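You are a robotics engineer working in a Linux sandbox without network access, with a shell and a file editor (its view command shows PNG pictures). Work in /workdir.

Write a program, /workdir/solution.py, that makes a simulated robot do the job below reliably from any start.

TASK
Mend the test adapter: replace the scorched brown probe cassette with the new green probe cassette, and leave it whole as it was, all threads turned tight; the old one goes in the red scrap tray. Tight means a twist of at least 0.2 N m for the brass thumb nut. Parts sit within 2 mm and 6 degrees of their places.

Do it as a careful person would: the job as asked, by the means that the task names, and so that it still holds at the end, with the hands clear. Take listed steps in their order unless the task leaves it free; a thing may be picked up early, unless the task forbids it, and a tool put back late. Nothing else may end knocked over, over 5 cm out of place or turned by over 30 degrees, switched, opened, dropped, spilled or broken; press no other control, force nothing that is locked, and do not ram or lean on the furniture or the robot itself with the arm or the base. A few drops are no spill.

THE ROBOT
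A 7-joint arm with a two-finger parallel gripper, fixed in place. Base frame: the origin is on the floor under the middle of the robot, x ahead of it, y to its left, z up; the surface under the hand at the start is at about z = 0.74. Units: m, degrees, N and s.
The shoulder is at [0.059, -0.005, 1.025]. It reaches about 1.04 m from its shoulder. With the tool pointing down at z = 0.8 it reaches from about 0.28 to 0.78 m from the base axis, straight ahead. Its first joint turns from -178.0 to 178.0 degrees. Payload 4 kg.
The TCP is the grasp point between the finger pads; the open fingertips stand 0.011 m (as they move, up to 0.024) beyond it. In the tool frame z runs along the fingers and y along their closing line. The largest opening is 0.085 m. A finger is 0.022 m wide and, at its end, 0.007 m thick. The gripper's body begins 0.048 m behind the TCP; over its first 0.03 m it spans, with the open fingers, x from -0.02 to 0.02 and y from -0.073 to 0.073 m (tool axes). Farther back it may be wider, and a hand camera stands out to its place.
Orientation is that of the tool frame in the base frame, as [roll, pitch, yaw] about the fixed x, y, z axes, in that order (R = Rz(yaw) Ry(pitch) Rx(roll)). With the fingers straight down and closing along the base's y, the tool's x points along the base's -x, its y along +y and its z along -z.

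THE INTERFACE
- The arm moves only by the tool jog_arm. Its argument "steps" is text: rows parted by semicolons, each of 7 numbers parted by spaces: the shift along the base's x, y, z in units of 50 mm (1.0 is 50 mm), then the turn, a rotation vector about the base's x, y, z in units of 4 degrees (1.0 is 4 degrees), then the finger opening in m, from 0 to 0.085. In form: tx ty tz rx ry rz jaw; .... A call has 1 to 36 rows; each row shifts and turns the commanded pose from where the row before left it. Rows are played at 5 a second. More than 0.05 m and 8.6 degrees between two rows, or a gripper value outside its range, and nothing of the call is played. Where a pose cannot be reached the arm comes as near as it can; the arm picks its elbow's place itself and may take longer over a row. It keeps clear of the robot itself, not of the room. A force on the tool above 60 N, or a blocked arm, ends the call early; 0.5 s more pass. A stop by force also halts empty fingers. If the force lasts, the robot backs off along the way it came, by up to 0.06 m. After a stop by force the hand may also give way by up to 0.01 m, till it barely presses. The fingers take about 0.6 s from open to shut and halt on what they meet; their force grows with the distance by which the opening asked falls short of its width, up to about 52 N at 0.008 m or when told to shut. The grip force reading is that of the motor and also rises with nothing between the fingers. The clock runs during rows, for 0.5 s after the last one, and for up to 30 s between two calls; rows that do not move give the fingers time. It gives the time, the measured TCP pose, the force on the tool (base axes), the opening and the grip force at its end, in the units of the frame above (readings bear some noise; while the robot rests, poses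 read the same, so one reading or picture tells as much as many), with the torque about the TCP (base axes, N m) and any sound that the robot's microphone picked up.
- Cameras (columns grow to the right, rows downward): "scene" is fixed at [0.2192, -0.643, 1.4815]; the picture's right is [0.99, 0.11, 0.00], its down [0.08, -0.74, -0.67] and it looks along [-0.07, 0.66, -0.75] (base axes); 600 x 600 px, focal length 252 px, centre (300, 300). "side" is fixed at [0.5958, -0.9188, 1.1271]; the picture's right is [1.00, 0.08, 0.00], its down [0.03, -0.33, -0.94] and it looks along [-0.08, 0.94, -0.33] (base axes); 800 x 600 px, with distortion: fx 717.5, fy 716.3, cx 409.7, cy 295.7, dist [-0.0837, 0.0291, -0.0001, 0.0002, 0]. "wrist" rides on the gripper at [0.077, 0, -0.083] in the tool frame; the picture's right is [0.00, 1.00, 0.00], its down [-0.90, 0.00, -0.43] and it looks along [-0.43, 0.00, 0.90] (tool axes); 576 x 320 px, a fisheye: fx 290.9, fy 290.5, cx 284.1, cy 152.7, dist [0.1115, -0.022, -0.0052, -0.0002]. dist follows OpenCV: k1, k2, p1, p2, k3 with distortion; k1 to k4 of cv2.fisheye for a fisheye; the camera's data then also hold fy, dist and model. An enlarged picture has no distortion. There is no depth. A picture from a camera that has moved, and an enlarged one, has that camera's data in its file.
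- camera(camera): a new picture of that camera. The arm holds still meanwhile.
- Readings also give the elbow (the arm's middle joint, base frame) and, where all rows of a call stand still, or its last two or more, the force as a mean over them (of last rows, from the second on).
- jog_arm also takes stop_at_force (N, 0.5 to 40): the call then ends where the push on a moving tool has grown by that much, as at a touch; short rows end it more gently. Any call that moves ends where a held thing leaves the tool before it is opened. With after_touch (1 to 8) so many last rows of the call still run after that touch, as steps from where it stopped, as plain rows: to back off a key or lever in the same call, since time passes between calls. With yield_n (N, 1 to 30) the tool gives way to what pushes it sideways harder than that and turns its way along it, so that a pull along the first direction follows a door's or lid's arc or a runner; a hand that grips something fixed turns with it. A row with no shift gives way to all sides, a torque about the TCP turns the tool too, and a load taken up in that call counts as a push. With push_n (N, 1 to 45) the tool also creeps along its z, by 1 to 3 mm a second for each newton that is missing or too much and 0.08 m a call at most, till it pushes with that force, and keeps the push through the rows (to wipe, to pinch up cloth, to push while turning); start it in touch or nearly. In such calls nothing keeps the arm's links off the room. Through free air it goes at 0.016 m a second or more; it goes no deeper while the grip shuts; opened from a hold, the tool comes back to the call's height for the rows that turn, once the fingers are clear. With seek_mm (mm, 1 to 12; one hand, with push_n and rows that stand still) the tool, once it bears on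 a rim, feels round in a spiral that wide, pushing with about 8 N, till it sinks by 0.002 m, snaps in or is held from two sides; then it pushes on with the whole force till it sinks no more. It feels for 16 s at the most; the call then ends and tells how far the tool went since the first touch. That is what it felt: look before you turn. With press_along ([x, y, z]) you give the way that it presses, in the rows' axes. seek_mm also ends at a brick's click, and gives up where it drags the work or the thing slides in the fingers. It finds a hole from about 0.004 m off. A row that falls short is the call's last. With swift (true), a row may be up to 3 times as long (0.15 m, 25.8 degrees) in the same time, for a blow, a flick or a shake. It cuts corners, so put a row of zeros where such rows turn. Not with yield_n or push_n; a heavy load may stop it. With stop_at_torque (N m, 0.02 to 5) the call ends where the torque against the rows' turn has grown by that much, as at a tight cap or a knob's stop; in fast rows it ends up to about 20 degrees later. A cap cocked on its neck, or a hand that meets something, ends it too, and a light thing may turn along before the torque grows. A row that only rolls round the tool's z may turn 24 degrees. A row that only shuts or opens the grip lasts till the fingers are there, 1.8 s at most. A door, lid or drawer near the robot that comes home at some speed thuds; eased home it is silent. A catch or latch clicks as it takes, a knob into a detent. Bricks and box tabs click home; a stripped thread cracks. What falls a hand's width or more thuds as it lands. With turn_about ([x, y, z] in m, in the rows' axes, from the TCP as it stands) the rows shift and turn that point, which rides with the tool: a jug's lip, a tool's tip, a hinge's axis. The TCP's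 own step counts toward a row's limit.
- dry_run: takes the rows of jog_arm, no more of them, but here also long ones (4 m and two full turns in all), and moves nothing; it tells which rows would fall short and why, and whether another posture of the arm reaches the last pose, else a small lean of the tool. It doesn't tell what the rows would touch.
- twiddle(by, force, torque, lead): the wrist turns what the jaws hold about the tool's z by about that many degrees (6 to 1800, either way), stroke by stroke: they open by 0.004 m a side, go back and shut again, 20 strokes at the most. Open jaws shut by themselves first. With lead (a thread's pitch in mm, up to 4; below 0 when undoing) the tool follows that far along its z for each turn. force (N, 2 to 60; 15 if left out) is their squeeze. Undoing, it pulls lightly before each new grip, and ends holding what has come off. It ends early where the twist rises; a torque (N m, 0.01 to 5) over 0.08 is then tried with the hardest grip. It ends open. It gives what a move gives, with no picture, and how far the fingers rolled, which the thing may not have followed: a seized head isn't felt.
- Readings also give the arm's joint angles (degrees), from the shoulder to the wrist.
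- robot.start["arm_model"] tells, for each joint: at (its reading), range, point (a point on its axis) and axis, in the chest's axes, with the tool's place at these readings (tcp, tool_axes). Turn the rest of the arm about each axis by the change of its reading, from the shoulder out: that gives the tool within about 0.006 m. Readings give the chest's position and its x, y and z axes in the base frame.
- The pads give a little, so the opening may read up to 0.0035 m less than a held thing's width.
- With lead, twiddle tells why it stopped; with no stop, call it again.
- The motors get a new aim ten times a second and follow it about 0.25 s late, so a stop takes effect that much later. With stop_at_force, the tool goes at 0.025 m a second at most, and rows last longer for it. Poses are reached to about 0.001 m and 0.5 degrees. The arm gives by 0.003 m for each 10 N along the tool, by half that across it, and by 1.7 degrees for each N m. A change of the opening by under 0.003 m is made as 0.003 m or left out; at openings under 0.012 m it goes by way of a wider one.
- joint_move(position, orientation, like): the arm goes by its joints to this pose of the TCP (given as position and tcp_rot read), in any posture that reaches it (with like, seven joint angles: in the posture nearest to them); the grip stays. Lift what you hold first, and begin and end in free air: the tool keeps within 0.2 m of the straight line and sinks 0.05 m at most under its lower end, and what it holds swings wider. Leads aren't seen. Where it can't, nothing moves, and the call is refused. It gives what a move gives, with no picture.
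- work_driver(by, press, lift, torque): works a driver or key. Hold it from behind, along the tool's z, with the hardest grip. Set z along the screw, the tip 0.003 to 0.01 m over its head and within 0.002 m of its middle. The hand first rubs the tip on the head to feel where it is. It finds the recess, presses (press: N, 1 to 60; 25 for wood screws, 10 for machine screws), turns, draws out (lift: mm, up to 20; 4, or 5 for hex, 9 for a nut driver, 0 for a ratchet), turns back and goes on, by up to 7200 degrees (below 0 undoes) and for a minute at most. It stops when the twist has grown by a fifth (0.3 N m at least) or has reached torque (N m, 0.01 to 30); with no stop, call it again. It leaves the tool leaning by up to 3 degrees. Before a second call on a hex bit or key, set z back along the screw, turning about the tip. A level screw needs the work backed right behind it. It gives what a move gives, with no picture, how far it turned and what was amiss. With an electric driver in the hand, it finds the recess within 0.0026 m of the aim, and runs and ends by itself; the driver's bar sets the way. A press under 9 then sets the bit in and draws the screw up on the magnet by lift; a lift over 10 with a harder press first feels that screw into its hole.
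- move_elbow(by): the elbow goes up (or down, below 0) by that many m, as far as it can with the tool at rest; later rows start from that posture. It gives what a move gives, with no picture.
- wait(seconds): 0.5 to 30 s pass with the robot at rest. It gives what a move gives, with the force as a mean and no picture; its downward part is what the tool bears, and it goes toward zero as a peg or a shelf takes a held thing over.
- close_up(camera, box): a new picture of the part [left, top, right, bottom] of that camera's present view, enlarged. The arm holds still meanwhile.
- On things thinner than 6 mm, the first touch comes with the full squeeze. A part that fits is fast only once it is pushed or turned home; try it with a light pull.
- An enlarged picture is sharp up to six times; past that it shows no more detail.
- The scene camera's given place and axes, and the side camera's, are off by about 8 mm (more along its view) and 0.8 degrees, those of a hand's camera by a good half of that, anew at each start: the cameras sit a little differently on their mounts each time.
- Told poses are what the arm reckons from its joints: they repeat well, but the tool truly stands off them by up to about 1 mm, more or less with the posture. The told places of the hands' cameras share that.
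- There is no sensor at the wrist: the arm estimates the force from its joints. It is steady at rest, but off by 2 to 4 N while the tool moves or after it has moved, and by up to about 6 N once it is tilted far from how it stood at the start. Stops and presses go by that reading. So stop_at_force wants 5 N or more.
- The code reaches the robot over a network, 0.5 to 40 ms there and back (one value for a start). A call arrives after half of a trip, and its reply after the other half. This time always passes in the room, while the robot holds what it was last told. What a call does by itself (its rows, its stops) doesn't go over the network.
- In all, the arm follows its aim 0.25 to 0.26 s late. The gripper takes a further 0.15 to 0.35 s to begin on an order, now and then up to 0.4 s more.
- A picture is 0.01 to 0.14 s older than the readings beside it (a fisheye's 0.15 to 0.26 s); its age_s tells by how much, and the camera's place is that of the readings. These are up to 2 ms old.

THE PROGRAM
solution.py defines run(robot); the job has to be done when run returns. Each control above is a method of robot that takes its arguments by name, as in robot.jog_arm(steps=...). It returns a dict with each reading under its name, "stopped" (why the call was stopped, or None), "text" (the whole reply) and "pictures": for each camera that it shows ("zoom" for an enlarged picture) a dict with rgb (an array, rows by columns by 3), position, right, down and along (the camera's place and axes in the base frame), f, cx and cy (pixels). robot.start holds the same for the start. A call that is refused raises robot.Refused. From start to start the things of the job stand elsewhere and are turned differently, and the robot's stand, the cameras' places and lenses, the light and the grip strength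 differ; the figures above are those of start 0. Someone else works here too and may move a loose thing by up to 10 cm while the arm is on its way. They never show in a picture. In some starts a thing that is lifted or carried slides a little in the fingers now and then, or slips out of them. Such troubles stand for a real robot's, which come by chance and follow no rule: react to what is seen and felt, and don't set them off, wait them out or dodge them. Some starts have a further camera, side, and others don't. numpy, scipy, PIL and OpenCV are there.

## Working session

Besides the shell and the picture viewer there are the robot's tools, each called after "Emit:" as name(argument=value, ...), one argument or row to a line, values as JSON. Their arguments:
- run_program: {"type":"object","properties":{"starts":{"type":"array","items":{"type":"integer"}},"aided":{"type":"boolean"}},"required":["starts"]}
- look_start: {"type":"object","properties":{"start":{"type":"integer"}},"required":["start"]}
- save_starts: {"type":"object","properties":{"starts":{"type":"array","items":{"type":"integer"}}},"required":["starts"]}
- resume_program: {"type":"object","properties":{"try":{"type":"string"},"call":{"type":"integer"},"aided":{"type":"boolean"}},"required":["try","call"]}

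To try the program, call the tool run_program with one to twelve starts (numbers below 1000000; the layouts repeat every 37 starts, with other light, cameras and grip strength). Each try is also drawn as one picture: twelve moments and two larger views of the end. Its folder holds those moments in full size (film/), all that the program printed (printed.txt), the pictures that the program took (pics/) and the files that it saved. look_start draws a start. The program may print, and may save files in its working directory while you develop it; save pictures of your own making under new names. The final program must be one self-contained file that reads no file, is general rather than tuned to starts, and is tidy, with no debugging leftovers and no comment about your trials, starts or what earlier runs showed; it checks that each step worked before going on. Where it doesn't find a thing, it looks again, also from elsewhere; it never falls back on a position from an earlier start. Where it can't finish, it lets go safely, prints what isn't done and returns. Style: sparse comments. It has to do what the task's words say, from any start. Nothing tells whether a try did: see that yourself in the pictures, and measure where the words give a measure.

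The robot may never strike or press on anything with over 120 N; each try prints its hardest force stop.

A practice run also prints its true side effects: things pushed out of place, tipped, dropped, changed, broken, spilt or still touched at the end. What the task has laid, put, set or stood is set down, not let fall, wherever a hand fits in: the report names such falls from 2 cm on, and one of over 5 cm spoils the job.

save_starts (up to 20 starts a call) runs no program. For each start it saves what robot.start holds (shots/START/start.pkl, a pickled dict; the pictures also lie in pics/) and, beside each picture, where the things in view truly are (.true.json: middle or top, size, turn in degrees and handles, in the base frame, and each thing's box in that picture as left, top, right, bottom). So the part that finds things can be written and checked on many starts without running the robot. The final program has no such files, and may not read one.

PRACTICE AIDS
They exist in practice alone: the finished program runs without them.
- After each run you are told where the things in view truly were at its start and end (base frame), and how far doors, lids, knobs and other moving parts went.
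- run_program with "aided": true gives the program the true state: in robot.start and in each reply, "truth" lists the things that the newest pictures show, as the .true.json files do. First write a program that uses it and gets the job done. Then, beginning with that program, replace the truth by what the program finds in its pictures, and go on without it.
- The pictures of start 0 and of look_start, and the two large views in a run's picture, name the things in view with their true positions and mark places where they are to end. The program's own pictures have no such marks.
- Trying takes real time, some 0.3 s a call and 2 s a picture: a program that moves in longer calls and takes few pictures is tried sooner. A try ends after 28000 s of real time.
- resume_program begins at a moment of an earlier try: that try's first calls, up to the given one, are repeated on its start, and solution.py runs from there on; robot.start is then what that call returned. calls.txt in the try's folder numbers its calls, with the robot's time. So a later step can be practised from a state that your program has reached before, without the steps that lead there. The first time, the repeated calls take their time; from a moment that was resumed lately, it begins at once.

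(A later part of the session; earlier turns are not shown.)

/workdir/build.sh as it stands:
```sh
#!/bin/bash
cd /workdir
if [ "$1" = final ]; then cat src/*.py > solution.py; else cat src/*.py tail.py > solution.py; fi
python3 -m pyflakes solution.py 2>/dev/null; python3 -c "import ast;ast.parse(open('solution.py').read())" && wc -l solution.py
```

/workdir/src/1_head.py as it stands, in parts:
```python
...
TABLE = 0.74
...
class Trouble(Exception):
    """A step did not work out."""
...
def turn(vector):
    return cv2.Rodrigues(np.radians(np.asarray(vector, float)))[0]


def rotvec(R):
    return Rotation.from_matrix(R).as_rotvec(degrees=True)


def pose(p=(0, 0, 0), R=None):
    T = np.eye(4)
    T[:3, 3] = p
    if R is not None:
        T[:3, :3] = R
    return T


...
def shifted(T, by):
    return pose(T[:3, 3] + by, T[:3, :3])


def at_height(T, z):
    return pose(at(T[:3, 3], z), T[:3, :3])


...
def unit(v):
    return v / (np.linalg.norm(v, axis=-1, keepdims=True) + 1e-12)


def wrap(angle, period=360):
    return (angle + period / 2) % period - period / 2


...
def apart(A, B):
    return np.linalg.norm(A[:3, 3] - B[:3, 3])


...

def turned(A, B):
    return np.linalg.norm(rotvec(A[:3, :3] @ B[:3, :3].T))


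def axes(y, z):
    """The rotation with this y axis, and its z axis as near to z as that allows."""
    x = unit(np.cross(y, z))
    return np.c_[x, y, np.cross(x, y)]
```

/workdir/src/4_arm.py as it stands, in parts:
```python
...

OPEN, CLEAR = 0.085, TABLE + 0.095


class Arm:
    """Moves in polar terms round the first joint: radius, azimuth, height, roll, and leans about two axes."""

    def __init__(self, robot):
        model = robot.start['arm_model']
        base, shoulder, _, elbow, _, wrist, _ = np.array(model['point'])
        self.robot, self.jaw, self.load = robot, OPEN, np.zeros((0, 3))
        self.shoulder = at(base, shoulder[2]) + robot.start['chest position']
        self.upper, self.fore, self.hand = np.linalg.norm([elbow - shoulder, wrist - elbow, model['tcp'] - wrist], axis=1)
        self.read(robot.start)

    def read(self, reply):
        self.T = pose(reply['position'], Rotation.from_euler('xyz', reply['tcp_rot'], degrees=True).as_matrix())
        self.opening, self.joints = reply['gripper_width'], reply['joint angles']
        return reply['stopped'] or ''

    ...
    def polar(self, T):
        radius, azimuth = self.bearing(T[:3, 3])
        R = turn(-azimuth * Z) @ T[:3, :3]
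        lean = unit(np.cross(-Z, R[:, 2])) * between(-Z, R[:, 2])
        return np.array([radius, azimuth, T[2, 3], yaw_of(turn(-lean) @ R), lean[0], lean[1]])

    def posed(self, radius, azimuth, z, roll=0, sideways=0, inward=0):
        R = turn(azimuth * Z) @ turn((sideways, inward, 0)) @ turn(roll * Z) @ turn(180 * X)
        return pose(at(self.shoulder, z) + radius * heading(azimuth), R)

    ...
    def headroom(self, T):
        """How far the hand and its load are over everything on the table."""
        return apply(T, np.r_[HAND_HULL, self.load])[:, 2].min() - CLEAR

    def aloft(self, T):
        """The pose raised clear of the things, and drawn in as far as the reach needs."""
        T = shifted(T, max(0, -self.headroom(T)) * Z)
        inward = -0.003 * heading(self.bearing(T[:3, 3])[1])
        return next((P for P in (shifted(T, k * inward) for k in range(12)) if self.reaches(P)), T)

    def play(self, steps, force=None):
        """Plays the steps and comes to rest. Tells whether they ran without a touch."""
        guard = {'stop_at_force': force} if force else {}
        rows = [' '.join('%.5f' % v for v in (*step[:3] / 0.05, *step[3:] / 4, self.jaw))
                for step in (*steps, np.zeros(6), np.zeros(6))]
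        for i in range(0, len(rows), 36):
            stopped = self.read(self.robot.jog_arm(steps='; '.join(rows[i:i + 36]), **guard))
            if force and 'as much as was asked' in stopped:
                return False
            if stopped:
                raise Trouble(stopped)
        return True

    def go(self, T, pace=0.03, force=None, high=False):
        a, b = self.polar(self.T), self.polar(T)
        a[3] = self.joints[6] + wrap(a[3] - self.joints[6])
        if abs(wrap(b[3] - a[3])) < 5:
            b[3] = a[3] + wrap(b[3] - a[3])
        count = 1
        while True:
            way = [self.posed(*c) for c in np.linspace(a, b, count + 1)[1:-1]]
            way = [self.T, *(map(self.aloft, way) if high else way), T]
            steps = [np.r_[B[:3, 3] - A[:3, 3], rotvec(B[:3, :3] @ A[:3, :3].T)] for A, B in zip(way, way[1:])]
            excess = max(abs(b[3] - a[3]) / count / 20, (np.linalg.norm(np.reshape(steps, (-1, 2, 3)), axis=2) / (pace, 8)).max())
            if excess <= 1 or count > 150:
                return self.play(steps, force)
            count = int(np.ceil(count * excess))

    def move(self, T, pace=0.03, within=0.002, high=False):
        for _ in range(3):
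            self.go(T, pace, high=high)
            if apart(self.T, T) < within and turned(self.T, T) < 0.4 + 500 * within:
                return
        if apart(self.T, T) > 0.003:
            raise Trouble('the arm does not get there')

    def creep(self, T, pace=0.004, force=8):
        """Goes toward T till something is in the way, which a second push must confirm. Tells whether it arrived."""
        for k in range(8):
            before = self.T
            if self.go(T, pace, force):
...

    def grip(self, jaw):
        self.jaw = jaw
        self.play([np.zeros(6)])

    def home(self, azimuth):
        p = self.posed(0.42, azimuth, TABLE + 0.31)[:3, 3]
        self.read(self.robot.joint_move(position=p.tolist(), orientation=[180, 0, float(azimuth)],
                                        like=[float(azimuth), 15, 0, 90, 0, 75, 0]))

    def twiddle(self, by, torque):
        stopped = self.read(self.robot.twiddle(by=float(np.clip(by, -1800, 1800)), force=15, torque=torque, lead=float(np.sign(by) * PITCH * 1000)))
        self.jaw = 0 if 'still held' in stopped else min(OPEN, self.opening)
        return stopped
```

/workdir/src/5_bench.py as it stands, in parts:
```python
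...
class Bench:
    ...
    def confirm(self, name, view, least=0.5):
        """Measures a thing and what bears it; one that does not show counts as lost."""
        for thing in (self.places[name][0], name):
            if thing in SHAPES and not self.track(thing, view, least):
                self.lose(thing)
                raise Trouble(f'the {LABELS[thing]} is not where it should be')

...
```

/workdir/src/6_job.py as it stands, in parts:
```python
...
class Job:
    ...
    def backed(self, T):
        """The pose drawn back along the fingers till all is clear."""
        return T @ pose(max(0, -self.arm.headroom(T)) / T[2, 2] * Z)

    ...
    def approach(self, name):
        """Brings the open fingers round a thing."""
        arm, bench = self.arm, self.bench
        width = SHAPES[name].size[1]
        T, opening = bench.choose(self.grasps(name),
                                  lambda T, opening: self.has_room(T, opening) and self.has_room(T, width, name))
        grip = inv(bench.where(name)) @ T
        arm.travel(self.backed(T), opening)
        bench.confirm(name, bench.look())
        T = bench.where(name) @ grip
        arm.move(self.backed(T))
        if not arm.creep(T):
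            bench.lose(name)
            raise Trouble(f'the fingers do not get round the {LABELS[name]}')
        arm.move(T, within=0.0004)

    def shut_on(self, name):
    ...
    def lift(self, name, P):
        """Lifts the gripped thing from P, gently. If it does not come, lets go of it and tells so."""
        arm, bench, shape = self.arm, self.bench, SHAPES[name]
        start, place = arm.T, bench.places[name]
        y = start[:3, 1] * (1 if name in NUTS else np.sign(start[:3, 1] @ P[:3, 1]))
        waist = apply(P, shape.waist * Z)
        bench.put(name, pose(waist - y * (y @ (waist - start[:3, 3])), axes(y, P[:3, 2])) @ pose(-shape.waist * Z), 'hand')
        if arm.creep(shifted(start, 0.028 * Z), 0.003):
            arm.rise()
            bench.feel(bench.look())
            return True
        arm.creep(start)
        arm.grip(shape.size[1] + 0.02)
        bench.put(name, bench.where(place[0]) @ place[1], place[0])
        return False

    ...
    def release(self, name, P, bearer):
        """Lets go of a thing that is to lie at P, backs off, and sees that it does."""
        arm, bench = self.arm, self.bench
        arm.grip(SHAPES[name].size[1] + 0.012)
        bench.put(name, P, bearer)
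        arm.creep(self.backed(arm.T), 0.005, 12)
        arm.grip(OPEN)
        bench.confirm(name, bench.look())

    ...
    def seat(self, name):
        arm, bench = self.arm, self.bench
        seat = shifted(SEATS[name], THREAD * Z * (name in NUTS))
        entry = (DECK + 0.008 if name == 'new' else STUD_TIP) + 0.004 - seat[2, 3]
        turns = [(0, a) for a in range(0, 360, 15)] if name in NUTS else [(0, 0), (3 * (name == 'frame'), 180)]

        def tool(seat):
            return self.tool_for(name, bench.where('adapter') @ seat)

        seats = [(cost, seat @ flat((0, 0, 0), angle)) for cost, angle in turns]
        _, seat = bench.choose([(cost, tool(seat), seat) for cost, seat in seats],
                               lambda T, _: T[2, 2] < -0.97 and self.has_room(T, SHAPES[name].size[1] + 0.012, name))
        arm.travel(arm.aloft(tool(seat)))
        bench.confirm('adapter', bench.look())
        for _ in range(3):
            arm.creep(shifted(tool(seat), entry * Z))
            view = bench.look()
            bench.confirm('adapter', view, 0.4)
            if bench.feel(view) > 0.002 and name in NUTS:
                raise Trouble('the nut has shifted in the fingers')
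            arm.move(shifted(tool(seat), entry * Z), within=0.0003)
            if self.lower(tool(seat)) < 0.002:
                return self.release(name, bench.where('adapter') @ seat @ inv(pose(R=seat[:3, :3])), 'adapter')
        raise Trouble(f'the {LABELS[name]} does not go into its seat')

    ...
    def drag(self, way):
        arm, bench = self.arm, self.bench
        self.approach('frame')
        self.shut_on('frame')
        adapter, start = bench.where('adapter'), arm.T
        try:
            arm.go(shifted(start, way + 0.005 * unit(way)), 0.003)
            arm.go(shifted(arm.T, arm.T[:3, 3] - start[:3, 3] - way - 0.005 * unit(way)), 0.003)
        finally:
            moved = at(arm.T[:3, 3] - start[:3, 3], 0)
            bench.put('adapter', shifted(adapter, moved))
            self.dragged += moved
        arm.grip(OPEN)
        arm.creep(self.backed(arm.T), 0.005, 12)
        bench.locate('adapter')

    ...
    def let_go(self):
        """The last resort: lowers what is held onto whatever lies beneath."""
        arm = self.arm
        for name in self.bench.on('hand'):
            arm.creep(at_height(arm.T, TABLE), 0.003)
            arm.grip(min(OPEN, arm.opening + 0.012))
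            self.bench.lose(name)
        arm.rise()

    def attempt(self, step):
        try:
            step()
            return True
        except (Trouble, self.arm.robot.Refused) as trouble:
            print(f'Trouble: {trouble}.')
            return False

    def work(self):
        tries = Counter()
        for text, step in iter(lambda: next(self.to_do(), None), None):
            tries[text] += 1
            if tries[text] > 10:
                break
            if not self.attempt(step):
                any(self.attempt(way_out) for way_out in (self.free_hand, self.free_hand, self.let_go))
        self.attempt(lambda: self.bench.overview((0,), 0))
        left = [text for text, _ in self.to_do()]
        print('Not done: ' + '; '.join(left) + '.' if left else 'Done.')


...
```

```bash
cd /workdir && python3 - <<'EOF'
s=open('src/4_arm.py').read()
i=s.index('    def play(self'); j=s.index('    def grip(self')
s=s[:i]+'''    def play(self, steps, force=None):
        """Plays the steps and comes to rest. Tells whether they ran without a touch."""
        guard = {'stop_at_force': force} if force else {}
        rows = [' '.join('%.5f' % v for v in (*step[:3] / 0.05, *step[3:] / 4, self.jaw))
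                for step in (*steps, np.zeros(6), np.zeros(6))]
        for i in range(0, len(rows), 36):
            stopped = self.read(self.robot.jog_arm(steps='; '.join(rows[i:i + 36]), **guard))
            if force and 'as much as was asked' in stopped:
                return False
            if stopped:
                self.aim = self.T
                raise Trouble(stopped)
        return True

    def steps_to(self, T, pace, high):
        a, b = self.polar(self.aim), self.polar(T)
        a[3] = self.joints[6] + wrap(a[3] - self.joints[6])
        if abs(wrap(b[3] - a[3])) < 5:
            b[3] = a[3] + wrap(b[3] - a[3])
        count = 1 + int(abs(b[3] - a[3]) / 20)
        while True:
            way = [self.posed(*c) for c in np.linspace(a, b, count + 1)[1:-1]]
            way = [self.aim, *(map(self.aloft, way) if high else way), T]
            steps = [step(A, B) for A, B in zip(way, way[1:])]
            excess = (np.linalg.norm(np.reshape(steps, (-1, 2, 3)), axis=2) / (pace, 8)).max()
            if excess <= 1 or count > 150:
                return steps
            count = int(np.ceil(count * excess))

    def go(self, T, pace=0.03, force=None, high=False):
        arrived = self.play(self.steps_to(T, pace, high), force)
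        way = step(self.aim, T)
        if not arrived:
            way *= step(self.aim, self.T)[:3] @ way[:3] / max(way[:3] @ way[:3], 1e-6)
        self.aim = pose(self.aim[:3, 3] + way[:3], turn(way[3:]) @ self.aim[:3, :3])
        return arrived

    def settle(self):
        """Corrects what the tool is off its aim by, as far as the arm's resolution allows."""
        for _ in range(3):
            error = step(self.T, self.aim)
            error[np.abs(error) < RESOLUTION] = 0
            if not error.any() or np.abs(error / RESOLUTION).max() > 25:
                break
            self.play([error])
        if apart(self.T, self.aim) > 0.003:
            self.aim = self.T
            raise Trouble('the arm does not get there')

    def creep(self, T, pace=0.004, force=8):
        """Goes toward T till something is in the way, which a second push must confirm. Tells whether it arrived."""
        for k in range(8):
            before = self.T
            if self.go(T, pace, force):
                return True
            if k and apart(before, self.T) < 0.0008:
                break
        return False

    def rise(self):
        if self.headroom(self.aim) < -0.002 and not self.creep(self.aloft(self.aim), 0.005, 12):
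            raise Trouble('the hand is caught')

    def travel(self, T, jaw=None):
        self.rise()
        if jaw is not None and not len(self.load):
            self.jaw = jaw
        self.go(self.aloft(T), high=True)
        self.settle()
        if apart(self.aim, T) > 0.001 and not self.creep(T, 0.005, 10):
            raise Trouble('something is in the way')

'''+s[j:]
s=s.replace("OPEN, CLEAR = 0.085, TABLE + 0.095\n","OPEN, CLEAR = 0.085, TABLE + 0.095\nRESOLUTION = np.array([0.0007] * 3 + [0.35] * 3)\n")
s=s.replace("        self.read(robot.start)\n","        self.read(robot.start)\n        self.aim = self.T\n")
s=s.replace("like=[float(azimuth), 15, 0, 90, 0, 75, 0]))\n","like=[float(azimuth), 15, 0, 90, 0, 75, 0]))\n        self.aim = self.T\n")
s=s.replace("        self.jaw = 0 if 'still held' in stopped else min(OPEN, self.opening)\n","        self.aim, self.jaw = self.T, 0 if 'still held' in stopped else min(OPEN, self.opening)\n")
s=s.replace('''"""Moves in polar terms round the first joint: radius, azimuth, height, roll, and leans about two axes."""''','''"""The tool's measured pose T and commanded pose aim.

    It moves in polar terms round the first joint: radius, azimuth, height, roll, and leans about two axes.
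    """''')
open('src/4_arm.py','w').write(s)

s=open('src/1_head.py').read()
s=s.replace('''def turned(A, B):
    return np.linalg.norm(rotvec(A[:3, :3] @ B[:3, :3].T))
''','''def step(A, B):
    """The shift and the turn that lead from A to B."""
    return np.r_[B[:3, 3] - A[:3, 3], rotvec(B[:3, :3] @ A[:3, :3].T)]
''')
open('src/1_head.py','w').write(s)

s=open('src/6_job.py').read()
s=s.replace("        arm.move(self.backed(T))\n","        arm.go(self.backed(T))\n")
s=s.replace("        arm.move(T, within=0.0004)\n","        arm.settle()\n")
s=s.replace("            arm.move(shifted(tool(seat), entry * Z), within=0.0003)\n","            arm.go(shifted(tool(seat), entry * Z))\n            arm.settle()\n")
s=s.replace("if arm.creep(shifted(start, 0.028 * Z), 0.003):","if arm.creep(shifted(aim, 0.028 * Z), 0.003):")
s=s.replace("start, place = arm.T, bench.places[name]","start, aim, place = arm.T, arm.aim, bench.places[name]")
s=s.replace("        arm.creep(start)\n","        arm.creep(aim)\n")
s=s.replace("self.backed(arm.T)","self.backed(arm.aim)")
s=s.replace("arm.creep(at_height(arm.T, TABLE), 0.003)","arm.creep(at_height(arm.aim, TABLE), 0.003)")
s=s.replace('''            arm.go(shifted(start, way + 0.005 * unit(way)), 0.003)
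            arm.go(shifted(arm.T, arm.T[:3, 3] - start[:3, 3] - way - 0.005 * unit(way)), 0.003)
''','''            arm.go(shifted(arm.aim, way + 0.005 * unit(way)), 0.003)
            arm.go(arm.T, 0.003)
''')
s=s.replace("    def attempt(self, step):\n        try:\n            step()","    def attempt(self, action):\n        try:\n            action()")
s=s.replace("for text, step in iter(","for text, action in iter(").replace("if not self.attempt(step):","if not self.attempt(action):")
open('src/6_job.py','w').write(s)
s=open('src/4_arm.py').read()
s=s.replace("(*step[:3] / 0.05, *step[3:] / 4, self.jaw))\n                for step in (*steps","(*row[:3] / 0.05, *row[3:] / 4, self.jaw))\n                for row in (*steps")
open('src/4_arm.py','w').write(s)
EOF
./build.sh
```

```text
1467 solution.py
```

Emit:
run_program(
  starts=[0],
  aided=true,
)

```text
start 0: the program ran to its end; ended at 732 s after 218 calls; force stops 0; side effects: none; picture: runs/012_start0/film.png
truly, at the start (base frame, m): grey test adapter middle [0.509, -0.082, 0.778], turned -70.0 degrees; green probe cassette middle [0.44, 0.126, 0.755], turned 58.0 degrees; blue clamping frame middle [0.51, -0.082, 0.799], turned -70.0 degrees; brass thumb nut middle [0.487, -0.02, 0.812], turned -70.0 degrees; brass thumb nut middle [0.533, -0.144, 0.812], turned -70.0 degrees; scorched brown probe cassette middle [0.51, -0.082, 0.789], turned -70.0 degrees; red scrap tray top [0.575, -0.34, 0.744], turned -90.0 degrees
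truly, at the end (base frame, m): grey test adapter middle [0.509, -0.082, 0.778], turned -70.0 degrees; green probe cassette middle [0.44, 0.126, 0.755], turned 58.0 degrees; blue clamping frame middle [0.76, 0.149, 0.745], turned 15.0 degrees; brass thumb nut middle [0.65, 0.091, 0.748], turned 180.0 degrees; brass thumb nut middle [0.399, -0.28, 0.748], turned -38.0 degrees; scorched brown probe cassette middle [0.51, -0.082, 0.789], turned -70.0 degrees; red scrap tray top [0.546, -0.347, 0.744], turned -97.0 degrees
Trouble: there is no free place on the table.
Trouble: there is no free place on the table.
Trouble: no way to reach it.
Trouble: the arm does not get there.
Trouble: the arm does not get there.
Trouble: stopped in row 3: the arm was blocked (hand on something outside); the commanded pose is now the measured one.
Trouble: the arm does not get there.
Trouble: the arm does not get there.
Trouble: stopped in row 3: the arm was blocked (hand on something outside); the commanded pose is now the measured one.
Trouble: the arm does not get there.
Trouble: the arm does not get there.
Trouble: stopped in row 3: the arm was blocked (hand on something outside); the commanded pose is now the measured one.
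Trouble: the arm does not get there.
Trouble: the arm does not get there.
Not done: put the brown cassette in the tray; put the green cassette in place; put the clamping frame in place; put on the first nut; tighten the first nut; put on the second nut; tighten the second nut; check the work.
real 317 s, 41 views
```

```bash
cd /workdir && cat > lg.sh <<'EOF'
#!/bin/bash
# brief log: no plain moves
d=$1; [ -d "$d" ] || d=$(ls -d /workdir/runs/*_start$1 | tail -1)
grep -v "^ *\. jog_arm.*J7 [-0-9.]*  $" $d/log.txt | grep -v "\. close_up\|\. camera\|< choose" | sed -e 's/np.float64//g' -e 's/^ *//' -e 's/stopped in row/r/' | cut -c1-${2:-170}
EOF
chmod +x lg.sh; ./lg.sh 0 | head -250
```

```text
> survey
. joint_move [0.4798 0.01225 1.05] [180 0 1.685] [1.685 15 0 90 0 75] t 8.0 [0.4799, 0.0124, 1.0499] [-180.0, 0.0, 1.6] F [-1.7, 0.1, -0.5] w 0.0853 J7 -0.5  
TRUTH adapter [([0.509, -0.082, 0.778], -70.0, 0)]
TRUTH new [([0.44, 0.126, 0.755], 58.0, 0)]
TRUTH frame [([0.51, -0.082, 0.799], -70.0, 0)]
TRUTH nut [([0.487, -0.02, 0.812], -70.0, 0), ([0.533, -0.144, 0.812], -70.0, 0)]
TRUTH old [([0.51, -0.082, 0.789], -70.0, 0)]
TRUTH tray [([0.575, -0.34, 0.755], -90.0, 0)]
< sightings adapter [v0 v1 v2] [0.6098, 0.0161, 0.74] 0.6 = [<0.5168 -0.0829 0.7400 y108.0 t0.0>] (0.6s)
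> calibrate <0.5168 -0.0829 0.7400 y108.0 t0.0>
fit [v3] grey n 5 score 0.87 <0.5132 -0.0818 0.7336 y110.3 t0.3> d [-3.5, -1.9, -6.4] (0.1s)
fit [v4] grey n 6 score 0.86 <0.5115 -0.0837 0.7340 y110.3 t0.2> d [-1.7, -1.8, 0.4] (0.1s)
fit [v5] grey n 6 score 0.91 <0.5125 -0.0793 0.7333 y110.2 t0.3> d [-0.7, 2.5, -0.3] (0.1s)
fit [v6] grey n 6 score 0.81 <0.5132 -0.0803 0.7333 y110.3 t0.2> d [0.0, 1.5, -0.4] (0.1s)
mount [[0.0007, 0.0049, -0.0048, -0.0221, -0.1888, -0.0927] <0.5108 -0.0810 0.7400 y110.3 t0.0>] [(0.87), (0.84), (0.91), (0.81)]
< calibrate = True (9.6s)
< sightings new [v0 v1 v2] [0.6098, 0.0161, 0.74] 0.6 [0.74] = [<0.4418 0.1271 0.7400 y60.0 t0.0>] (0.4s)
< sightings tray [v0 v1 v2] [0.6098, 0.0161, 0.74] 0.6 [0.74] = [<0.5798 -0.3559 0.7400 y90.0 t0.0>] (0.6s)
> take_off nut1
> take nut1
> unscrew nut1
> approach nut1
fit [v7] grey n 1 score 0.96 <0.5112 -0.0811 0.7400 y110.3 t0.0> d [0.3, -0.0, 0.0] (0.1s)
fit [v7] brass n 6 score 0.82 <0.4883 -0.0191 0.8041 y110.3 t0.0> d [-0.0, 0.0, 0.1] (0.0s)
. twiddle -1800 15 1 -1 t 118.7 [0.4877, -0.0193, 0.8346] [-179.4, 0.5, -150.0] F [-2.9, -0.9, 0.7] w 0.036 J7 168.3  {'fingers rolled': -930.0, 'strokes': 6}
TRUTH nut [([0.487, -0.02, 0.815], 136.0, 0), ([0.533, -0.144, 0.812], -70.0, 0)]
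> approach nut1
fit [v8] grey n 1 score 0.95 <0.5109 -0.0810 0.7400 y110.4 t0.0> d [-0.3, 0.1, 0.0] (0.1s)
fit [v8] brass n 6 score 0.87 <0.4879 -0.0190 0.8065 y110.4 t0.0> d [-0.0, 0.0, -0.9] (0.0s)
. twiddle -1519 15 1 -1 t 209.1 [0.4877, -0.0196, 0.8367] [-180.0, 0.1, -150.3] F [-2.3, -1.6, 1.0] w 0.036 J7 168.6  {'fingers rolled': -930.0, 'strokes': 6}
TRUTH nut [([0.487, -0.02, 0.817], -15.0, 0), ([0.533, -0.144, 0.812], -70.0, 0)]
> approach nut1
fit [v9] grey n 1 score 0.95 <0.5109 -0.0810 0.7400 y110.3 t0.0> d [0.1, -0.1, 0.0] (0.1s)
fit [v9] brass n 6 score 0.89 <0.4880 -0.0191 0.8091 y110.3 t0.0> d [-0.0, 0.0, -0.4] (0.0s)
> shut_on nut1
fit [v10] brass n 6 score 0.80 <0.4880 -0.0190 0.8091 y110.3 t0.0> d [-0.0, 0.1, -0.0] (0.0s)
> lift nut1 <0.4880 -0.0190 0.8091 y110.3 t0.0>
. jog_arm 12 8 t 228.7 [0.4876, -0.0198, 0.8365] [179.9, -0.1, 0.1] F [-1.1, -1.7, 0.1] w 0.0241 J7 -2.8 r 3: TOUCH 
. jog_arm 12 8 t 229.7 [0.4876, -0.0198, 0.8365] [179.9, -0.1, 0.1] F [-0.9, -2.1, 0.2] w 0.0241 J7 -2.8 r 3: TOUCH 
< lift = False (3.9s)
. twiddle -587.3 15 1 -1 t 258.5 [0.4868, -0.0205, 0.842] [179.8, 0.0, -150.3] F [-1.2, -1.6, -0.7] w 0.0241 J7 168.0 it has come off its thread and is still held {'finge
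TRUTH nut [([0.487, -0.021, 0.823], 14.0, 0), ([0.533, -0.144, 0.812], -70.0, 0)]
> lift nut1 <0.4862 -0.0205 0.8144 y-40.1 t0.1>
TRUTH nut [([0.487, -0.02, 0.851], 14.0, 0), ([0.533, -0.144, 0.812], -70.0, 0)]
fit [v11] brass n 28 score 0.96 <0.4861 -0.0201 0.8440 y29.7 t2.7> d [-0.1, 0.6, 1.4] (0.0s)
< feel v11 = 0.001511 (0.0s)
< lift = True (2.3s)
> park nut1
< free_spot nut1 = [0.65, 0.0899, 0.74] (0.1s)
TRUTH nut [([0.654, 0.092, 0.842], 180.0, 3), ([0.533, -0.144, 0.812], -70.0, 0)]
TRUTH nut [([0.65, 0.091, 0.841], 180.0, 3), ([0.533, -0.144, 0.812], -70.0, 0)]
TRUTH nut [([0.65, 0.091, 0.758], 180.0, 3), ([0.533, -0.144, 0.812], -70.0, 0)]
> lower <0.6508 0.0909 0.7661 y15.0 t-2.7>
. jog_arm 12 7 t 276.5 [0.6512, 0.0914, 0.7676] [179.8, 2.7, 15.3] F [-3.0, 0.1, 3.0] w 0.0241 J7 -1.5 r 9: TOUCH 
TRUTH nut [([0.65, 0.091, 0.748], 180.0, 3), ([0.533, -0.144, 0.812], -70.0, 0)]
. jog_arm 6 7 t 277.9 [0.651, 0.0915, 0.7675] [179.8, 2.5, 15.3] F [-3.1, -0.4, 2.3] w 0.0241 J7 -1.5 r 4: TOUCH 
TRUTH nut [([0.65, 0.091, 0.748], 180.0, 2), ([0.533, -0.144, 0.812], -70.0, 0)]
< lower = 0.001391 (2.2s)
> release nut1 <0.6500 0.0899 0.7400 y-165.0 t0.0> table
TRUTH nut [([0.65, 0.091, 0.748], 180.0, 0), ([0.533, -0.144, 0.812], -70.0, 0)]
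fit [v13] brass n 1 score 0.88 <0.6505 0.0917 0.7400 y-164.7 t0.0> d [0.5, 1.8, -0.0] (0.0s)
> take_off nut2
> take nut2
> unscrew nut2
> approach nut2
fit [v14] grey n 1 score 0.97 <0.5106 -0.0809 0.7400 y110.3 t0.0> d [-0.3, 0.1, 0.0] (0.1s)
fit [v14] brass n 6 score 0.89 <0.5336 -0.1428 0.8041 y110.3 t0.0> d [-0.0, 0.0, 0.1] (0.0s)
. twiddle -1800 15 1 -1 t 371.5 [0.5329, -0.144, 0.8336] [179.9, 0.6, -175.0] F [-1.7, 0.1, 1.7] w 0.0371 J7 166.7  {'fingers rolled': -920.0, 'strokes': 6}
TRUTH nut [([0.65, 0.091, 0.748], 180.0, 0), ([0.533, -0.144, 0.815], 131.0, 0)]
> approach nut2
fit [v15] grey n 1 score 0.97 <0.5103 -0.0813 0.7400 y110.3 t0.0> d [-0.3, -0.4, 0.0] (0.1s)
fit [v15] brass n 6 score 0.91 <0.5332 -0.1432 0.8066 y110.3 t0.0> d [-0.0, -0.0, 0.1] (0.0s)
. twiddle -1492 15 1 -1 t 463.0 [0.5332, -0.1436, 0.8374] [-179.5, -0.2, -175.6] F [-1.7, -2.6, 1.5] w 0.0364 J7 167.0  {'fingers rolled': -920.0, 'strokes': 6}
TRUTH nut [([0.65, 0.091, 0.748], 180.0, 0), ([0.533, -0.144, 0.817], -30.0, 0)]
> approach nut2
fit [v16] grey n 1 score 0.97 <0.5104 -0.0812 0.7400 y110.3 t0.0> d [0.1, 0.1, 0.0] (0.1s)
fit [v16] brass n 6 score 0.92 <0.5334 -0.1431 0.8093 y110.3 t0.0> d [-0.0, -0.0, -0.7] (0.0s)
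> shut_on nut2
fit [v17] brass n 6 score 0.95 <0.5333 -0.1432 0.8095 y110.3 t0.0> d [-0.0, -0.1, 0.2] (0.0s)
> lift nut2 <0.5333 -0.1432 0.8095 y110.3 t0.0>
. jog_arm 12 8 t 478.6 [0.5332, -0.1442, 0.8366] [-179.9, 0.1, -15.0] F [-2.7, -1.7, 0.9] w 0.0241 J7 3.3 r 3: TOUCH 
. jog_arm 12 8 t 479.7 [0.5332, -0.1442, 0.8366] [-179.9, 0.1, -14.9] F [-1.9, -1.0, 0.5] w 0.0241 J7 3.3 r 3: TOUCH 
< lift = False (1.8s)
. twiddle -514.7 15 1 -1 t 537.9 [0.5333, -0.1444, 0.8381] [179.9, 0.5, 138.8] F [-1.5, 1.0, 1.4] w 0.0367 J7 128.9  {'fingers rolled': -515.0, 'strokes': 5}
TRUTH nut [([0.65, 0.091, 0.748], 180.0, 0), ([0.533, -0.144, 0.818], -8.0, 0)]
> approach nut2
fit [v18] grey n 1 score 0.97 <0.5104 -0.0812 0.7400 y110.3 t0.0> d [0.0, -0.0, 0.0] (0.1s)
fit [v18] brass n 6 score 0.95 <0.5333 -0.1431 0.8101 y110.3 t0.0> d [-0.0, 0.0, 0.1] (0.0s)
> shut_on nut2
fit [v19] brass n 6 score 0.94 <0.5333 -0.1430 0.8098 y110.3 t0.0> d [0.0, 0.1, -0.3] (0.0s)
> lift nut2 <0.5333 -0.1430 0.8098 y110.3 t0.0>
. jog_arm 12 8 t 553.6 [0.5332, -0.1437, 0.8374] [-179.9, 0.1, -14.9] F [-3.1, -1.9, -0.6] w 0.0248 J7 3.3 r 3: TOUCH 
TRUTH nut [([0.65, 0.091, 0.748], 180.0, 0), ([0.533, -0.143, 0.846], -8.0, 0)]
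fit [v20] brass n 28 score 0.99 <0.5335 -0.1423 0.8383 y165.1 t0.7> d [0.3, 0.7, 0.2] (0.0s)
< feel v20 = 0.0008147 (0.0s)
< lift = True (1.9s)
> park nut2
< free_spot nut2 = [0.4, -0.2801, 0.74] (0.2s)
TRUTH nut [([0.65, 0.091, 0.748], 180.0, 0), ([0.399, -0.282, 0.844], -38.0, 1)]
TRUTH nut [([0.65, 0.091, 0.748], 180.0, 0), ([0.399, -0.281, 0.843], -38.0, 1)]
TRUTH nut [([0.65, 0.091, 0.748], 180.0, 0), ([0.399, -0.281, 0.76], -38.0, 1)]
> lower <0.3994 -0.2810 0.7674 y-45.0 t-0.8>
. jog_arm 12 7 t 567.1 [0.3993, -0.2811, 0.7673] [-179.4, 0.7, -45.0] F [-3.0, -2.1, 1.8] w 0.0248 J7 4.4 r 10: TOUCH 
TRUTH nut [([0.65, 0.091, 0.748], 180.0, 0), ([0.399, -0.28, 0.748], -38.0, 1)]
. jog_arm 5 7 t 568.3 [0.3993, -0.2811, 0.7673] [-179.4, 0.7, -45.0] F [-2.9, -0.4, 0.8] w 0.0248 J7 4.4 r 3: TOUCH 
< lower = -9.823e-05 (1.1s)
> release nut2 <0.4000 -0.2801 0.7400 y135.0 t0.0> table
TRUTH nut [([0.65, 0.091, 0.748], 180.0, 0), ([0.399, -0.28, 0.748], -38.0, 0)]
fit [v22] brass n 1 score 0.90 <0.3996 -0.2797 0.7400 y135.3 t0.0> d [-0.4, 0.4, -0.0] (0.0s)
> take_off frame
> take frame
> approach frame
fit [v23] grey n 1 score 0.91 <0.5105 -0.0812 0.7400 y110.3 t0.0> d [0.1, 0.1, 0.0] (0.1s)
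fit [v23] blue n 1 score 0.88 <0.5105 -0.0812 0.7941 y110.3 t0.0> d [-0.0, -0.0, 0.1] (0.0s)
> shut_on frame
fit [v24] blue n 1 score 0.84 <0.5108 -0.0812 0.7940 y110.3 t0.0> d [0.3, -0.0, -0.1] (0.1s)
TRUTH frame [([0.51, -0.082, 0.799], -70.0, 1)]
> lift frame <0.5108 -0.0812 0.7940 y110.3 t0.0>
TRUTH frame [([0.511, -0.082, 0.827], -70.0, 1)]
TRUTH frame [([0.511, -0.082, 0.842], -70.0, 1)]
fit [v25] blue n 28 score 0.98 <0.5114 -0.0808 0.8373 y110.4 t0.1> d [0.9, 0.4, 0.4] (0.0s)
< feel v25 = 0.001043 (0.0s)
< lift = True (1.7s)
> park frame
< free_spot frame = [0.57, 0.2999, 0.74] (0.2s)
TRUTH frame [([0.57, 0.3, 0.842], 30.0, 1)]
TRUTH frame [([0.57, 0.3, 0.843], 30.0, 1)]
< free_spot frame = [0.45, 0.3899, 0.74] (0.2s)
TRUTH frame [([0.451, 0.39, 0.843], 45.0, 1)]
< free_spot frame = [0.57, 0.3499, 0.74] (0.2s)
TRUTH frame [([0.571, 0.349, 0.843], 30.0, 0)]
< free_spot frame = [0.65, 0.2099, 0.74] (0.2s)
TRUTH frame [([0.65, 0.209, 0.843], 15.0, 1)]
TRUTH frame [([0.651, 0.21, 0.843], 15.0, 1)]
TRUTH frame [([0.65, 0.209, 0.843], 15.0, 1)]
! park Trouble('there is no free place on the table')
! take_off Trouble('there is no free place on the table')
> free_hand
. wait 0.5 t 608.4 [0.6498, 0.2093, 0.8596] [-179.9, 0.2, 15.1] F [-0.7, -1.0, -1.0] w 0.054 J7 -6.6  
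> park frame
< free_spot frame = [0.53, 0.3899, 0.74] (0.2s)
TRUTH frame [([0.53, 0.39, 0.843], 45.0, 1)]
TRUTH frame [([0.532, 0.39, 0.843], 45.0, 1)]
TRUTH frame [([0.531, 0.39, 0.843], 45.0, 1)]
< free_spot frame = [0.62, 0.3299, 0.74] (0.2s)
TRUTH frame [([0.62, 0.329, 0.843], 30.0, 1)]
< free_spot frame = [0.72, 0.1899, 0.74] (0.2s)
TRUTH frame [([0.721, 0.189, 0.843], 15.0, 1)]
< free_spot frame = [0.65, 0.3699, 0.74] (0.2s)
TRUTH frame [([0.65, 0.37, 0.843], 30.0, 1)]
! park Trouble('there is no free place on the table')
! free_hand Trouble('there is no free place on the table')
> free_hand
. wait 0.5 t 621.4 [0.6497, 0.3692, 0.8597] [179.8, 0.2, 29.7] F [-1.5, -0.9, 0.3] w 0.054 J7 -3.9  
TRUTH frame [([0.65, 0.369, 0.843], 30.0, 1)]
> park frame
< free_spot frame = [0.71, 0.2099, 0.74] (0.2s)
TRUTH frame [([0.711, 0.209, 0.843], 15.0, 1)]
< free_spot frame = [0.7, 0.3099, 0.74] (0.1s)
TRUTH frame [([0.701, 0.309, 0.843], 30.0, 1)]
< free_spot frame = [0.76, 0.1499, 0.74] (0.2s)
TRUTH frame [([0.757, 0.149, 0.843], 15.0, 1)]
TRUTH frame [([0.76, 0.149, 0.843], 15.0, 1)]
< free_spot frame = [0.74, 0.3399, 0.74] (0.2s)
! choose Trouble('no way to reach it')
! park Trouble('no way to reach it')
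! free_hand Trouble('no way to reach it')
> let_go
. jog_arm 36 8 t 637.1 [0.7608, 0.1493, 0.7617] [179.6, 0.0, 15.1] F [-2.2, 0.4, 0.5] w 0.054 J7 2.1 r 36: TOUCH 
TRUTH frame [([0.761, 0.149, 0.745], 15.0, 0)]
. jog_arm 10 8 t 638.3 [0.7609, 0.1493, 0.7615] [179.4, -0.1, 15.1] F [-2.1, -0.5, 0.1] w 0.054 J7 1.9 r 4: TOUCH 
TRUTH frame [([0.76, 0.149, 0.745], 15.0, 0)]
> search frame
< sightings frame [v37 v38] [0.7598, 0.1503, 0.76] 0.25 = [<0.7598 0.1503 0.7400 y18.0 t0.0>] (1.0s)
> recognise frame <0.7598 0.1503 0.7400 y18.0 t0.0>
< sightings frame [v39 v40] [0.7598, 0.1503, 0.745] 0.132 arr = [<0.7628 0.1503 0.7400 y18.0 t0.0>] (0.5s)
< sightings frame [v39 v40] [0.7598, 0.1503, 0.745] 0.132 [0.74] = [<0.7628 0.1503 0.7400 y18.0 t0.0>] (0.1s)
fit [v39 v40] blue n 18 score 0.92 <0.7611 0.1507 0.7398 y15.2 t0.4> d [-1.7, 0.4, -0.2] (0.2s)
< recognise = True (3.2s)
> scrap
TRUTH tray [([0.546, -0.347, 0.755], -97.0, 0)]
! scrap Trouble('the arm does not get there')
> free_hand
. wait 0.5 t 672.0 [0.5808, -0.3564, 0.8638] [-179.9, -0.6, -34.4] F [1.6, -1.4, 16.0] w 0.0853 J7 2.3  
> scrap
! scrap Trouble('the arm does not get there')
> free_hand
. wait 0.5 t 678.6 [0.5809, -0.3569, 0.8637] [179.9, -0.8, -34.5] F [-0.3, 0.4, 33.2] w 0.0853 J7 2.1  
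> scrap
. jog_arm 3 t 682.5 [0.5813, -0.3579, 0.8634] [-180.0, -1.9, -34.5] F [-2.8, 0.4, 1.7] w 0.0853 J7 2.3 r 3: the arm was blocked (hand on something outside) {'stops so far
! scrap Trouble('r 3: the arm was blocked (hand on something outside); the commanded pose is now the measured one')
> free_hand
. wait 0.5 t 683.5 [0.5816, -0.3576, 0.8631] [-179.9, -1.2, -34.5] F [-0.8, -2.3, 3.3] w 0.0853 J7 2.3  {'stops so far': 1}
. jog_arm 3 t 684.6 [0.5816, -0.3574, 0.8632] [-179.9, -1.2, -34.5] F [-3.3, -0.4, 3.4] w 0.0853 J7 2.3  {'stops so far': 1}
> scrap
. jog_arm 3 t 685.7 [0.5809, -0.3561, 0.8643] [180.0, -0.2, -34.6] F [-2.3, -1.4, 5.8] w 0.0853 J7 2.0  {'stops so far': 1}
. jog_arm 3 t 686.8 [0.5818, -0.357, 0.8638] [179.9, -0.7, -34.6] F [-3.6, -1.8, 11.6] w 0.0853 J7 2.0  {'stops so far': 1}
. jog_arm 3 t 688.0 [0.5818, -0.3568, 0.8638] [-179.9, -0.6, -34.2] F [1.0, -2.1, 15.2] w 0.0853 J7 2.4  {'stops so far': 1}
. jog_arm 3 t 689.1 [0.5804, -0.3573, 0.864] [179.7, -0.5, -34.3] F [1.9, -5.2, 18.9] w 0.0853 J7 2.3  {'stops so far': 1}
! scrap Trouble('the arm does not get there')
> free_hand
. wait 0.5 t 690.1 [0.5804, -0.3572, 0.864] [179.7, -0.5, -34.2] F [1.8, -5.2, 18.6] w 0.0853 J7 2.3  {'stops so far': 1}
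. jog_arm 3 t 691.2 [0.5804, -0.3572, 0.864] [179.7, -0.5, -34.2] F [2.1, -5.2, 18.8] w 0.0853 J7 2.3  {'stops so far': 1}
> scrap
. jog_arm 3 t 692.3 [0.5812, -0.357, 0.8637] [179.9, -0.7, -34.2] F [1.2, -3.6, 21.5] w 0.0853 J7 2.4  {'stops so far': 1}
. jog_arm 3 t 693.5 [0.5812, -0.3565, 0.8635] [-179.9, -0.9, -34.2] F [0.8, -4.8, 28.7] w 0.0853 J7 2.5  {'stops so far': 1}
. jog_arm 3 t 694.6 [0.5811, -0.3568, 0.8636] [-180.0, -0.7, -34.2] F [0.4, -2.0, 30.9] w 0.0853 J7 2.4  {'stops so far': 1}
. jog_arm 3 t 695.7 [0.5812, -0.3568, 0.8636] [180.0, -0.8, -34.2] F [1.1, -2.4, 35.2] w 0.0853 J7 2.5  {'stops so far': 1}
! scrap Trouble('the arm does not get there')
> free_hand
. wait 0.5 t 696.7 [0.5811, -0.3568, 0.8635] [180.0, -0.8, -34.1] F [1.3, -2.2, 34.5] w 0.0853 J7 2.5  {'stops so far': 1}
. jog_arm 3 t 697.8 [0.581, -0.3568, 0.8636] [180.0, -0.8, -34.1] F [0.3, -1.5, 35.0] w 0.0853 J7 2.5  {'stops so far': 1}
> scrap
. jog_arm 3 t 699.0 [0.5808, -0.3567, 0.8636] [179.8, -0.7, -34.4] F [1.4, -2.2, 36.6] w 0.0853 J7 2.1  {'stops so far': 1}
. jog_arm 3 t 700.6 [0.5828, -0.3567, 0.8629] [-180.0, -1.6, -34.3] F [-2.3, -1.3, 2.8] w 0.0853 J7 2.3 r 3: the arm was blocked (hand on something outside) {'stops so fa
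! scrap Trouble('r 3: the arm was blocked (hand on something outside); the commanded pose is now the measured one')
> free_hand
. wait 0.5 t 701.6 [0.5817, -0.3571, 0.8633] [180.0, -1.1, -34.3] F [-1.3, -1.3, 3.2] w 0.0853 J7 2.4  {'stops so far': 2}
. jog_arm 3 t 702.7 [0.5818, -0.3572, 0.8633] [180.0, -1.1, -34.3] F [-0.7, -1.7, 3.4] w 0.0853 J7 2.4  {'stops so far': 2}
> scrap
. jog_arm 3 t 703.8 [0.5806, -0.3568, 0.8642] [179.9, -0.2, -34.1] F [0.8, -0.6, 5.0] w 0.0853 J7 2.4  {'stops so far': 2}
. jog_arm 3 t 705.0 [0.581, -0.3571, 0.8639] [179.9, -0.5, -34.1] F [1.6, -1.6, 9.5] w 0.0853 J7 2.4  {'stops so far': 2}
. jog_arm 3 t 706.1 [0.5816, -0.3569, 0.8639] [-180.0, -0.6, -34.3] F [0.7, -0.9, 13.2] w 0.0853 J7 2.3  {'stops so far': 2}
. jog_arm 3 t 707.2 [0.5812, -0.3573, 0.8636] [179.8, -0.8, -34.3] F [1.2, -1.4, 19.3] w 0.0853 J7 2.3  {'stops so far': 2}
! scrap Trouble('the arm does not get there')
> free_hand
. wait 0.5 t 708.2 [0.5811, -0.3572, 0.8636] [179.8, -0.8, -34.3] F [1.0, -1.3, 19.2] w 0.0853 J7 2.3  {'stops so far': 2}
. jog_arm 3 t 709.3 [0.5811, -0.3572, 0.8636] [179.8, -0.8, -34.3] F [1.2, -1.3, 19.3] w 0.0853 J7 2.3  {'stops so far': 2}
> scrap
. jog_arm 3 t 710.5 [0.5805, -0.3562, 0.8638] [180.0, -0.6, -34.3] F [1.4, -3.6, 22.3] w 0.0853 J7 2.4  {'stops so far': 2}
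. jog_arm 3 t 711.6 [0.5811, -0.3569, 0.8633] [179.7, -0.9, -34.5] F [2.0, -2.3, 26.8] w 0.0853 J7 2.0  {'stops so far': 2}
. jog_arm 3 t 712.7 [0.5811, -0.3569, 0.8634] [179.7, -0.8, -34.4] F [1.1, -3.2, 29.5] w 0.0853 J7 2.1  {'stops so far': 2}
. jog_arm 3 t 713.8 [0.5809, -0.356, 0.8634] [-179.9, -0.8, -34.3] F [3.7, -2.8, 34.1] w 0.0853 J7 2.4  {'stops so far': 2}
! scrap Trouble('the arm does not get there')
> free_hand
. wait 0.5 t 714.8 [0.5809, -0.356, 0.8635] [-179.9, -0.8, -34.2] F [4.0, -2.8, 34.1] w 0.0853 J7 2.5  {'stops so far': 2}
. jog_arm 3 t 715.9 [0.5809, -0.356, 0.8635] [-179.9, -0.8, -34.2] F [3.7, -2.9, 34.4] w 0.0853 J7 2.5  {'stops so far': 2}
> scrap
. jog_arm 3 t 717.0 [0.5808, -0.3565, 0.8635] [179.8, -0.8, -34.4] F [1.7, 0.3, 38.5] w 0.0853 J7 2.2  {'stops so far': 2}
. jog_arm 3 t 718.7 [0.5824, -0.3565, 0.8637] [179.8, -2.0, -34.2] F [-0.7, 1.2, 1.4] w 0.0853 J7 2.4 r 3: the arm was blocked (hand on something outside) {'stops so far'
! scrap Trouble('r 3: the arm was blocked (hand on something outside); the commanded pose is now the measured one')
> free_hand
. wait 0.5 t 719.7 [0.5818, -0.3572, 0.8633] [180.0, -1.0, -34.2] F [-2.9, 0.6, 2.0] w 0.0853 J7 2.4  {'stops so far': 3}
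. jog_arm 3 t 720.8 [0.582, -0.3572, 0.8632] [-180.0, -1.1, -34.2] F [-2.2, -0.7, 2.2] w 0.0853 J7 2.4  {'stops so far': 3}
> scrap
. jog_arm 3 t 721.9 [0.5802, -0.3565, 0.8647] [179.9, 0.0, -34.1] F [-2.5, 3.2, 8.2] w 0.0853 J7 2.5  {'stops so far': 3}
. jog_arm 3 t 723.0 [0.5819, -0.3575, 0.8637] [-180.0, -0.8, -34.1] F [-1.9, 1.9, 12.3] w 0.0853 J7 2.6  {'stops so far': 3}
. jog_arm 3 t 724.2 [0.5816, -0.3568, 0.864] [-180.0, -0.6, -34.4] F [0.4, -0.2, 15.6] w 0.0853 J7 2.3  {'stops so far': 3}
. jog_arm 3 t 725.3 [0.5809, -0.3577, 0.8639] [179.7, -0.6, -34.2] F [-0.3, -0.4, 19.5] w 0.0853 J7 2.4  {'stops so far': 3}
! scrap Trouble('the arm does not get there')
```

View /workdir/runs/012_start0/film.png

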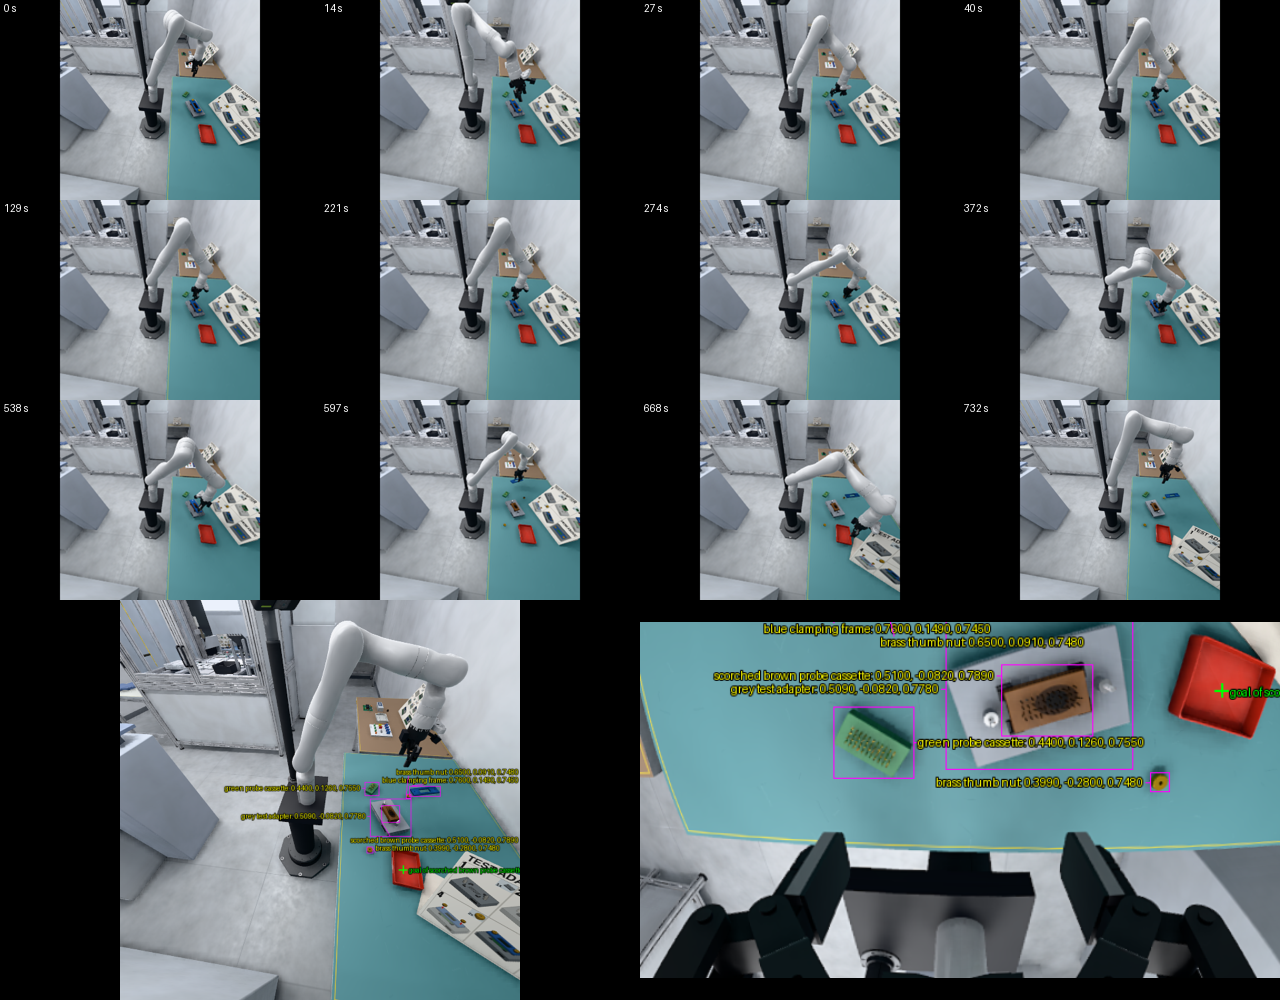

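```bash
cd /workdir && grep -n -A8 "> scrap" runs/012_start0/log.txt | head -14 | cut -c1-220; python3 ld.py 012_start0 3 1 0 1 2 26 27 29
```

```text
352:> scrap
353-  < choose . = [<0.5798 -0.3559 0.8600 y-34.4 t0.0>] (0.0s)
354-  . jog_arm 22 t 667.6 [0.5806, -0.3573, 0.8641] [179.8, -0.4, -34.2] F [-0.9, 1.2, 4.0] w 0.0853 J7 2.3  
355-      TRUTH tray [([0.546, -0.347, 0.755], -97.0, 0)]
356-  . jog_arm 3 t 668.7 [0.5814, -0.3569, 0.8637] [-179.9, -0.7, -34.3] F [1.4, -1.5, 8.3] w 0.0853 J7 2.3  
357-  . jog_arm 3 t 669.8 [0.5808, -0.3574, 0.8637] [179.7, -0.8, -34.4] F [2.3, -2.4, 12.6] w 0.0853 J7 2.2  
358-  . jog_arm 3 t 671.0 [0.5808, -0.3565, 0.8638] [-179.9, -0.6, -34.4] F [1.8, -1.3, 16.4] w 0.0853 J7 2.3  
359-! scrap Trouble('the arm does not get there')
360-> free_hand
--
363:> scrap
364-  < choose . = [<0.5798 -0.3559 0.8600 y-34.4 t0.0>] (0.0s)
365-  . jog_arm 3 t 674.2 [0.5812, -0.3565, 0.8636] [-179.8, -0.8, -34.4] F [1.6, -0.3, 19.9] w 0.0853 J7 2.3  
366-  . jog_arm 3 t 675.3 [0.5809, -0.3578, 0.8633] [179.6, -0.9, -34.5] F [2.6, -1.2, 25.1] w 0.0853 J7 2.0  
```

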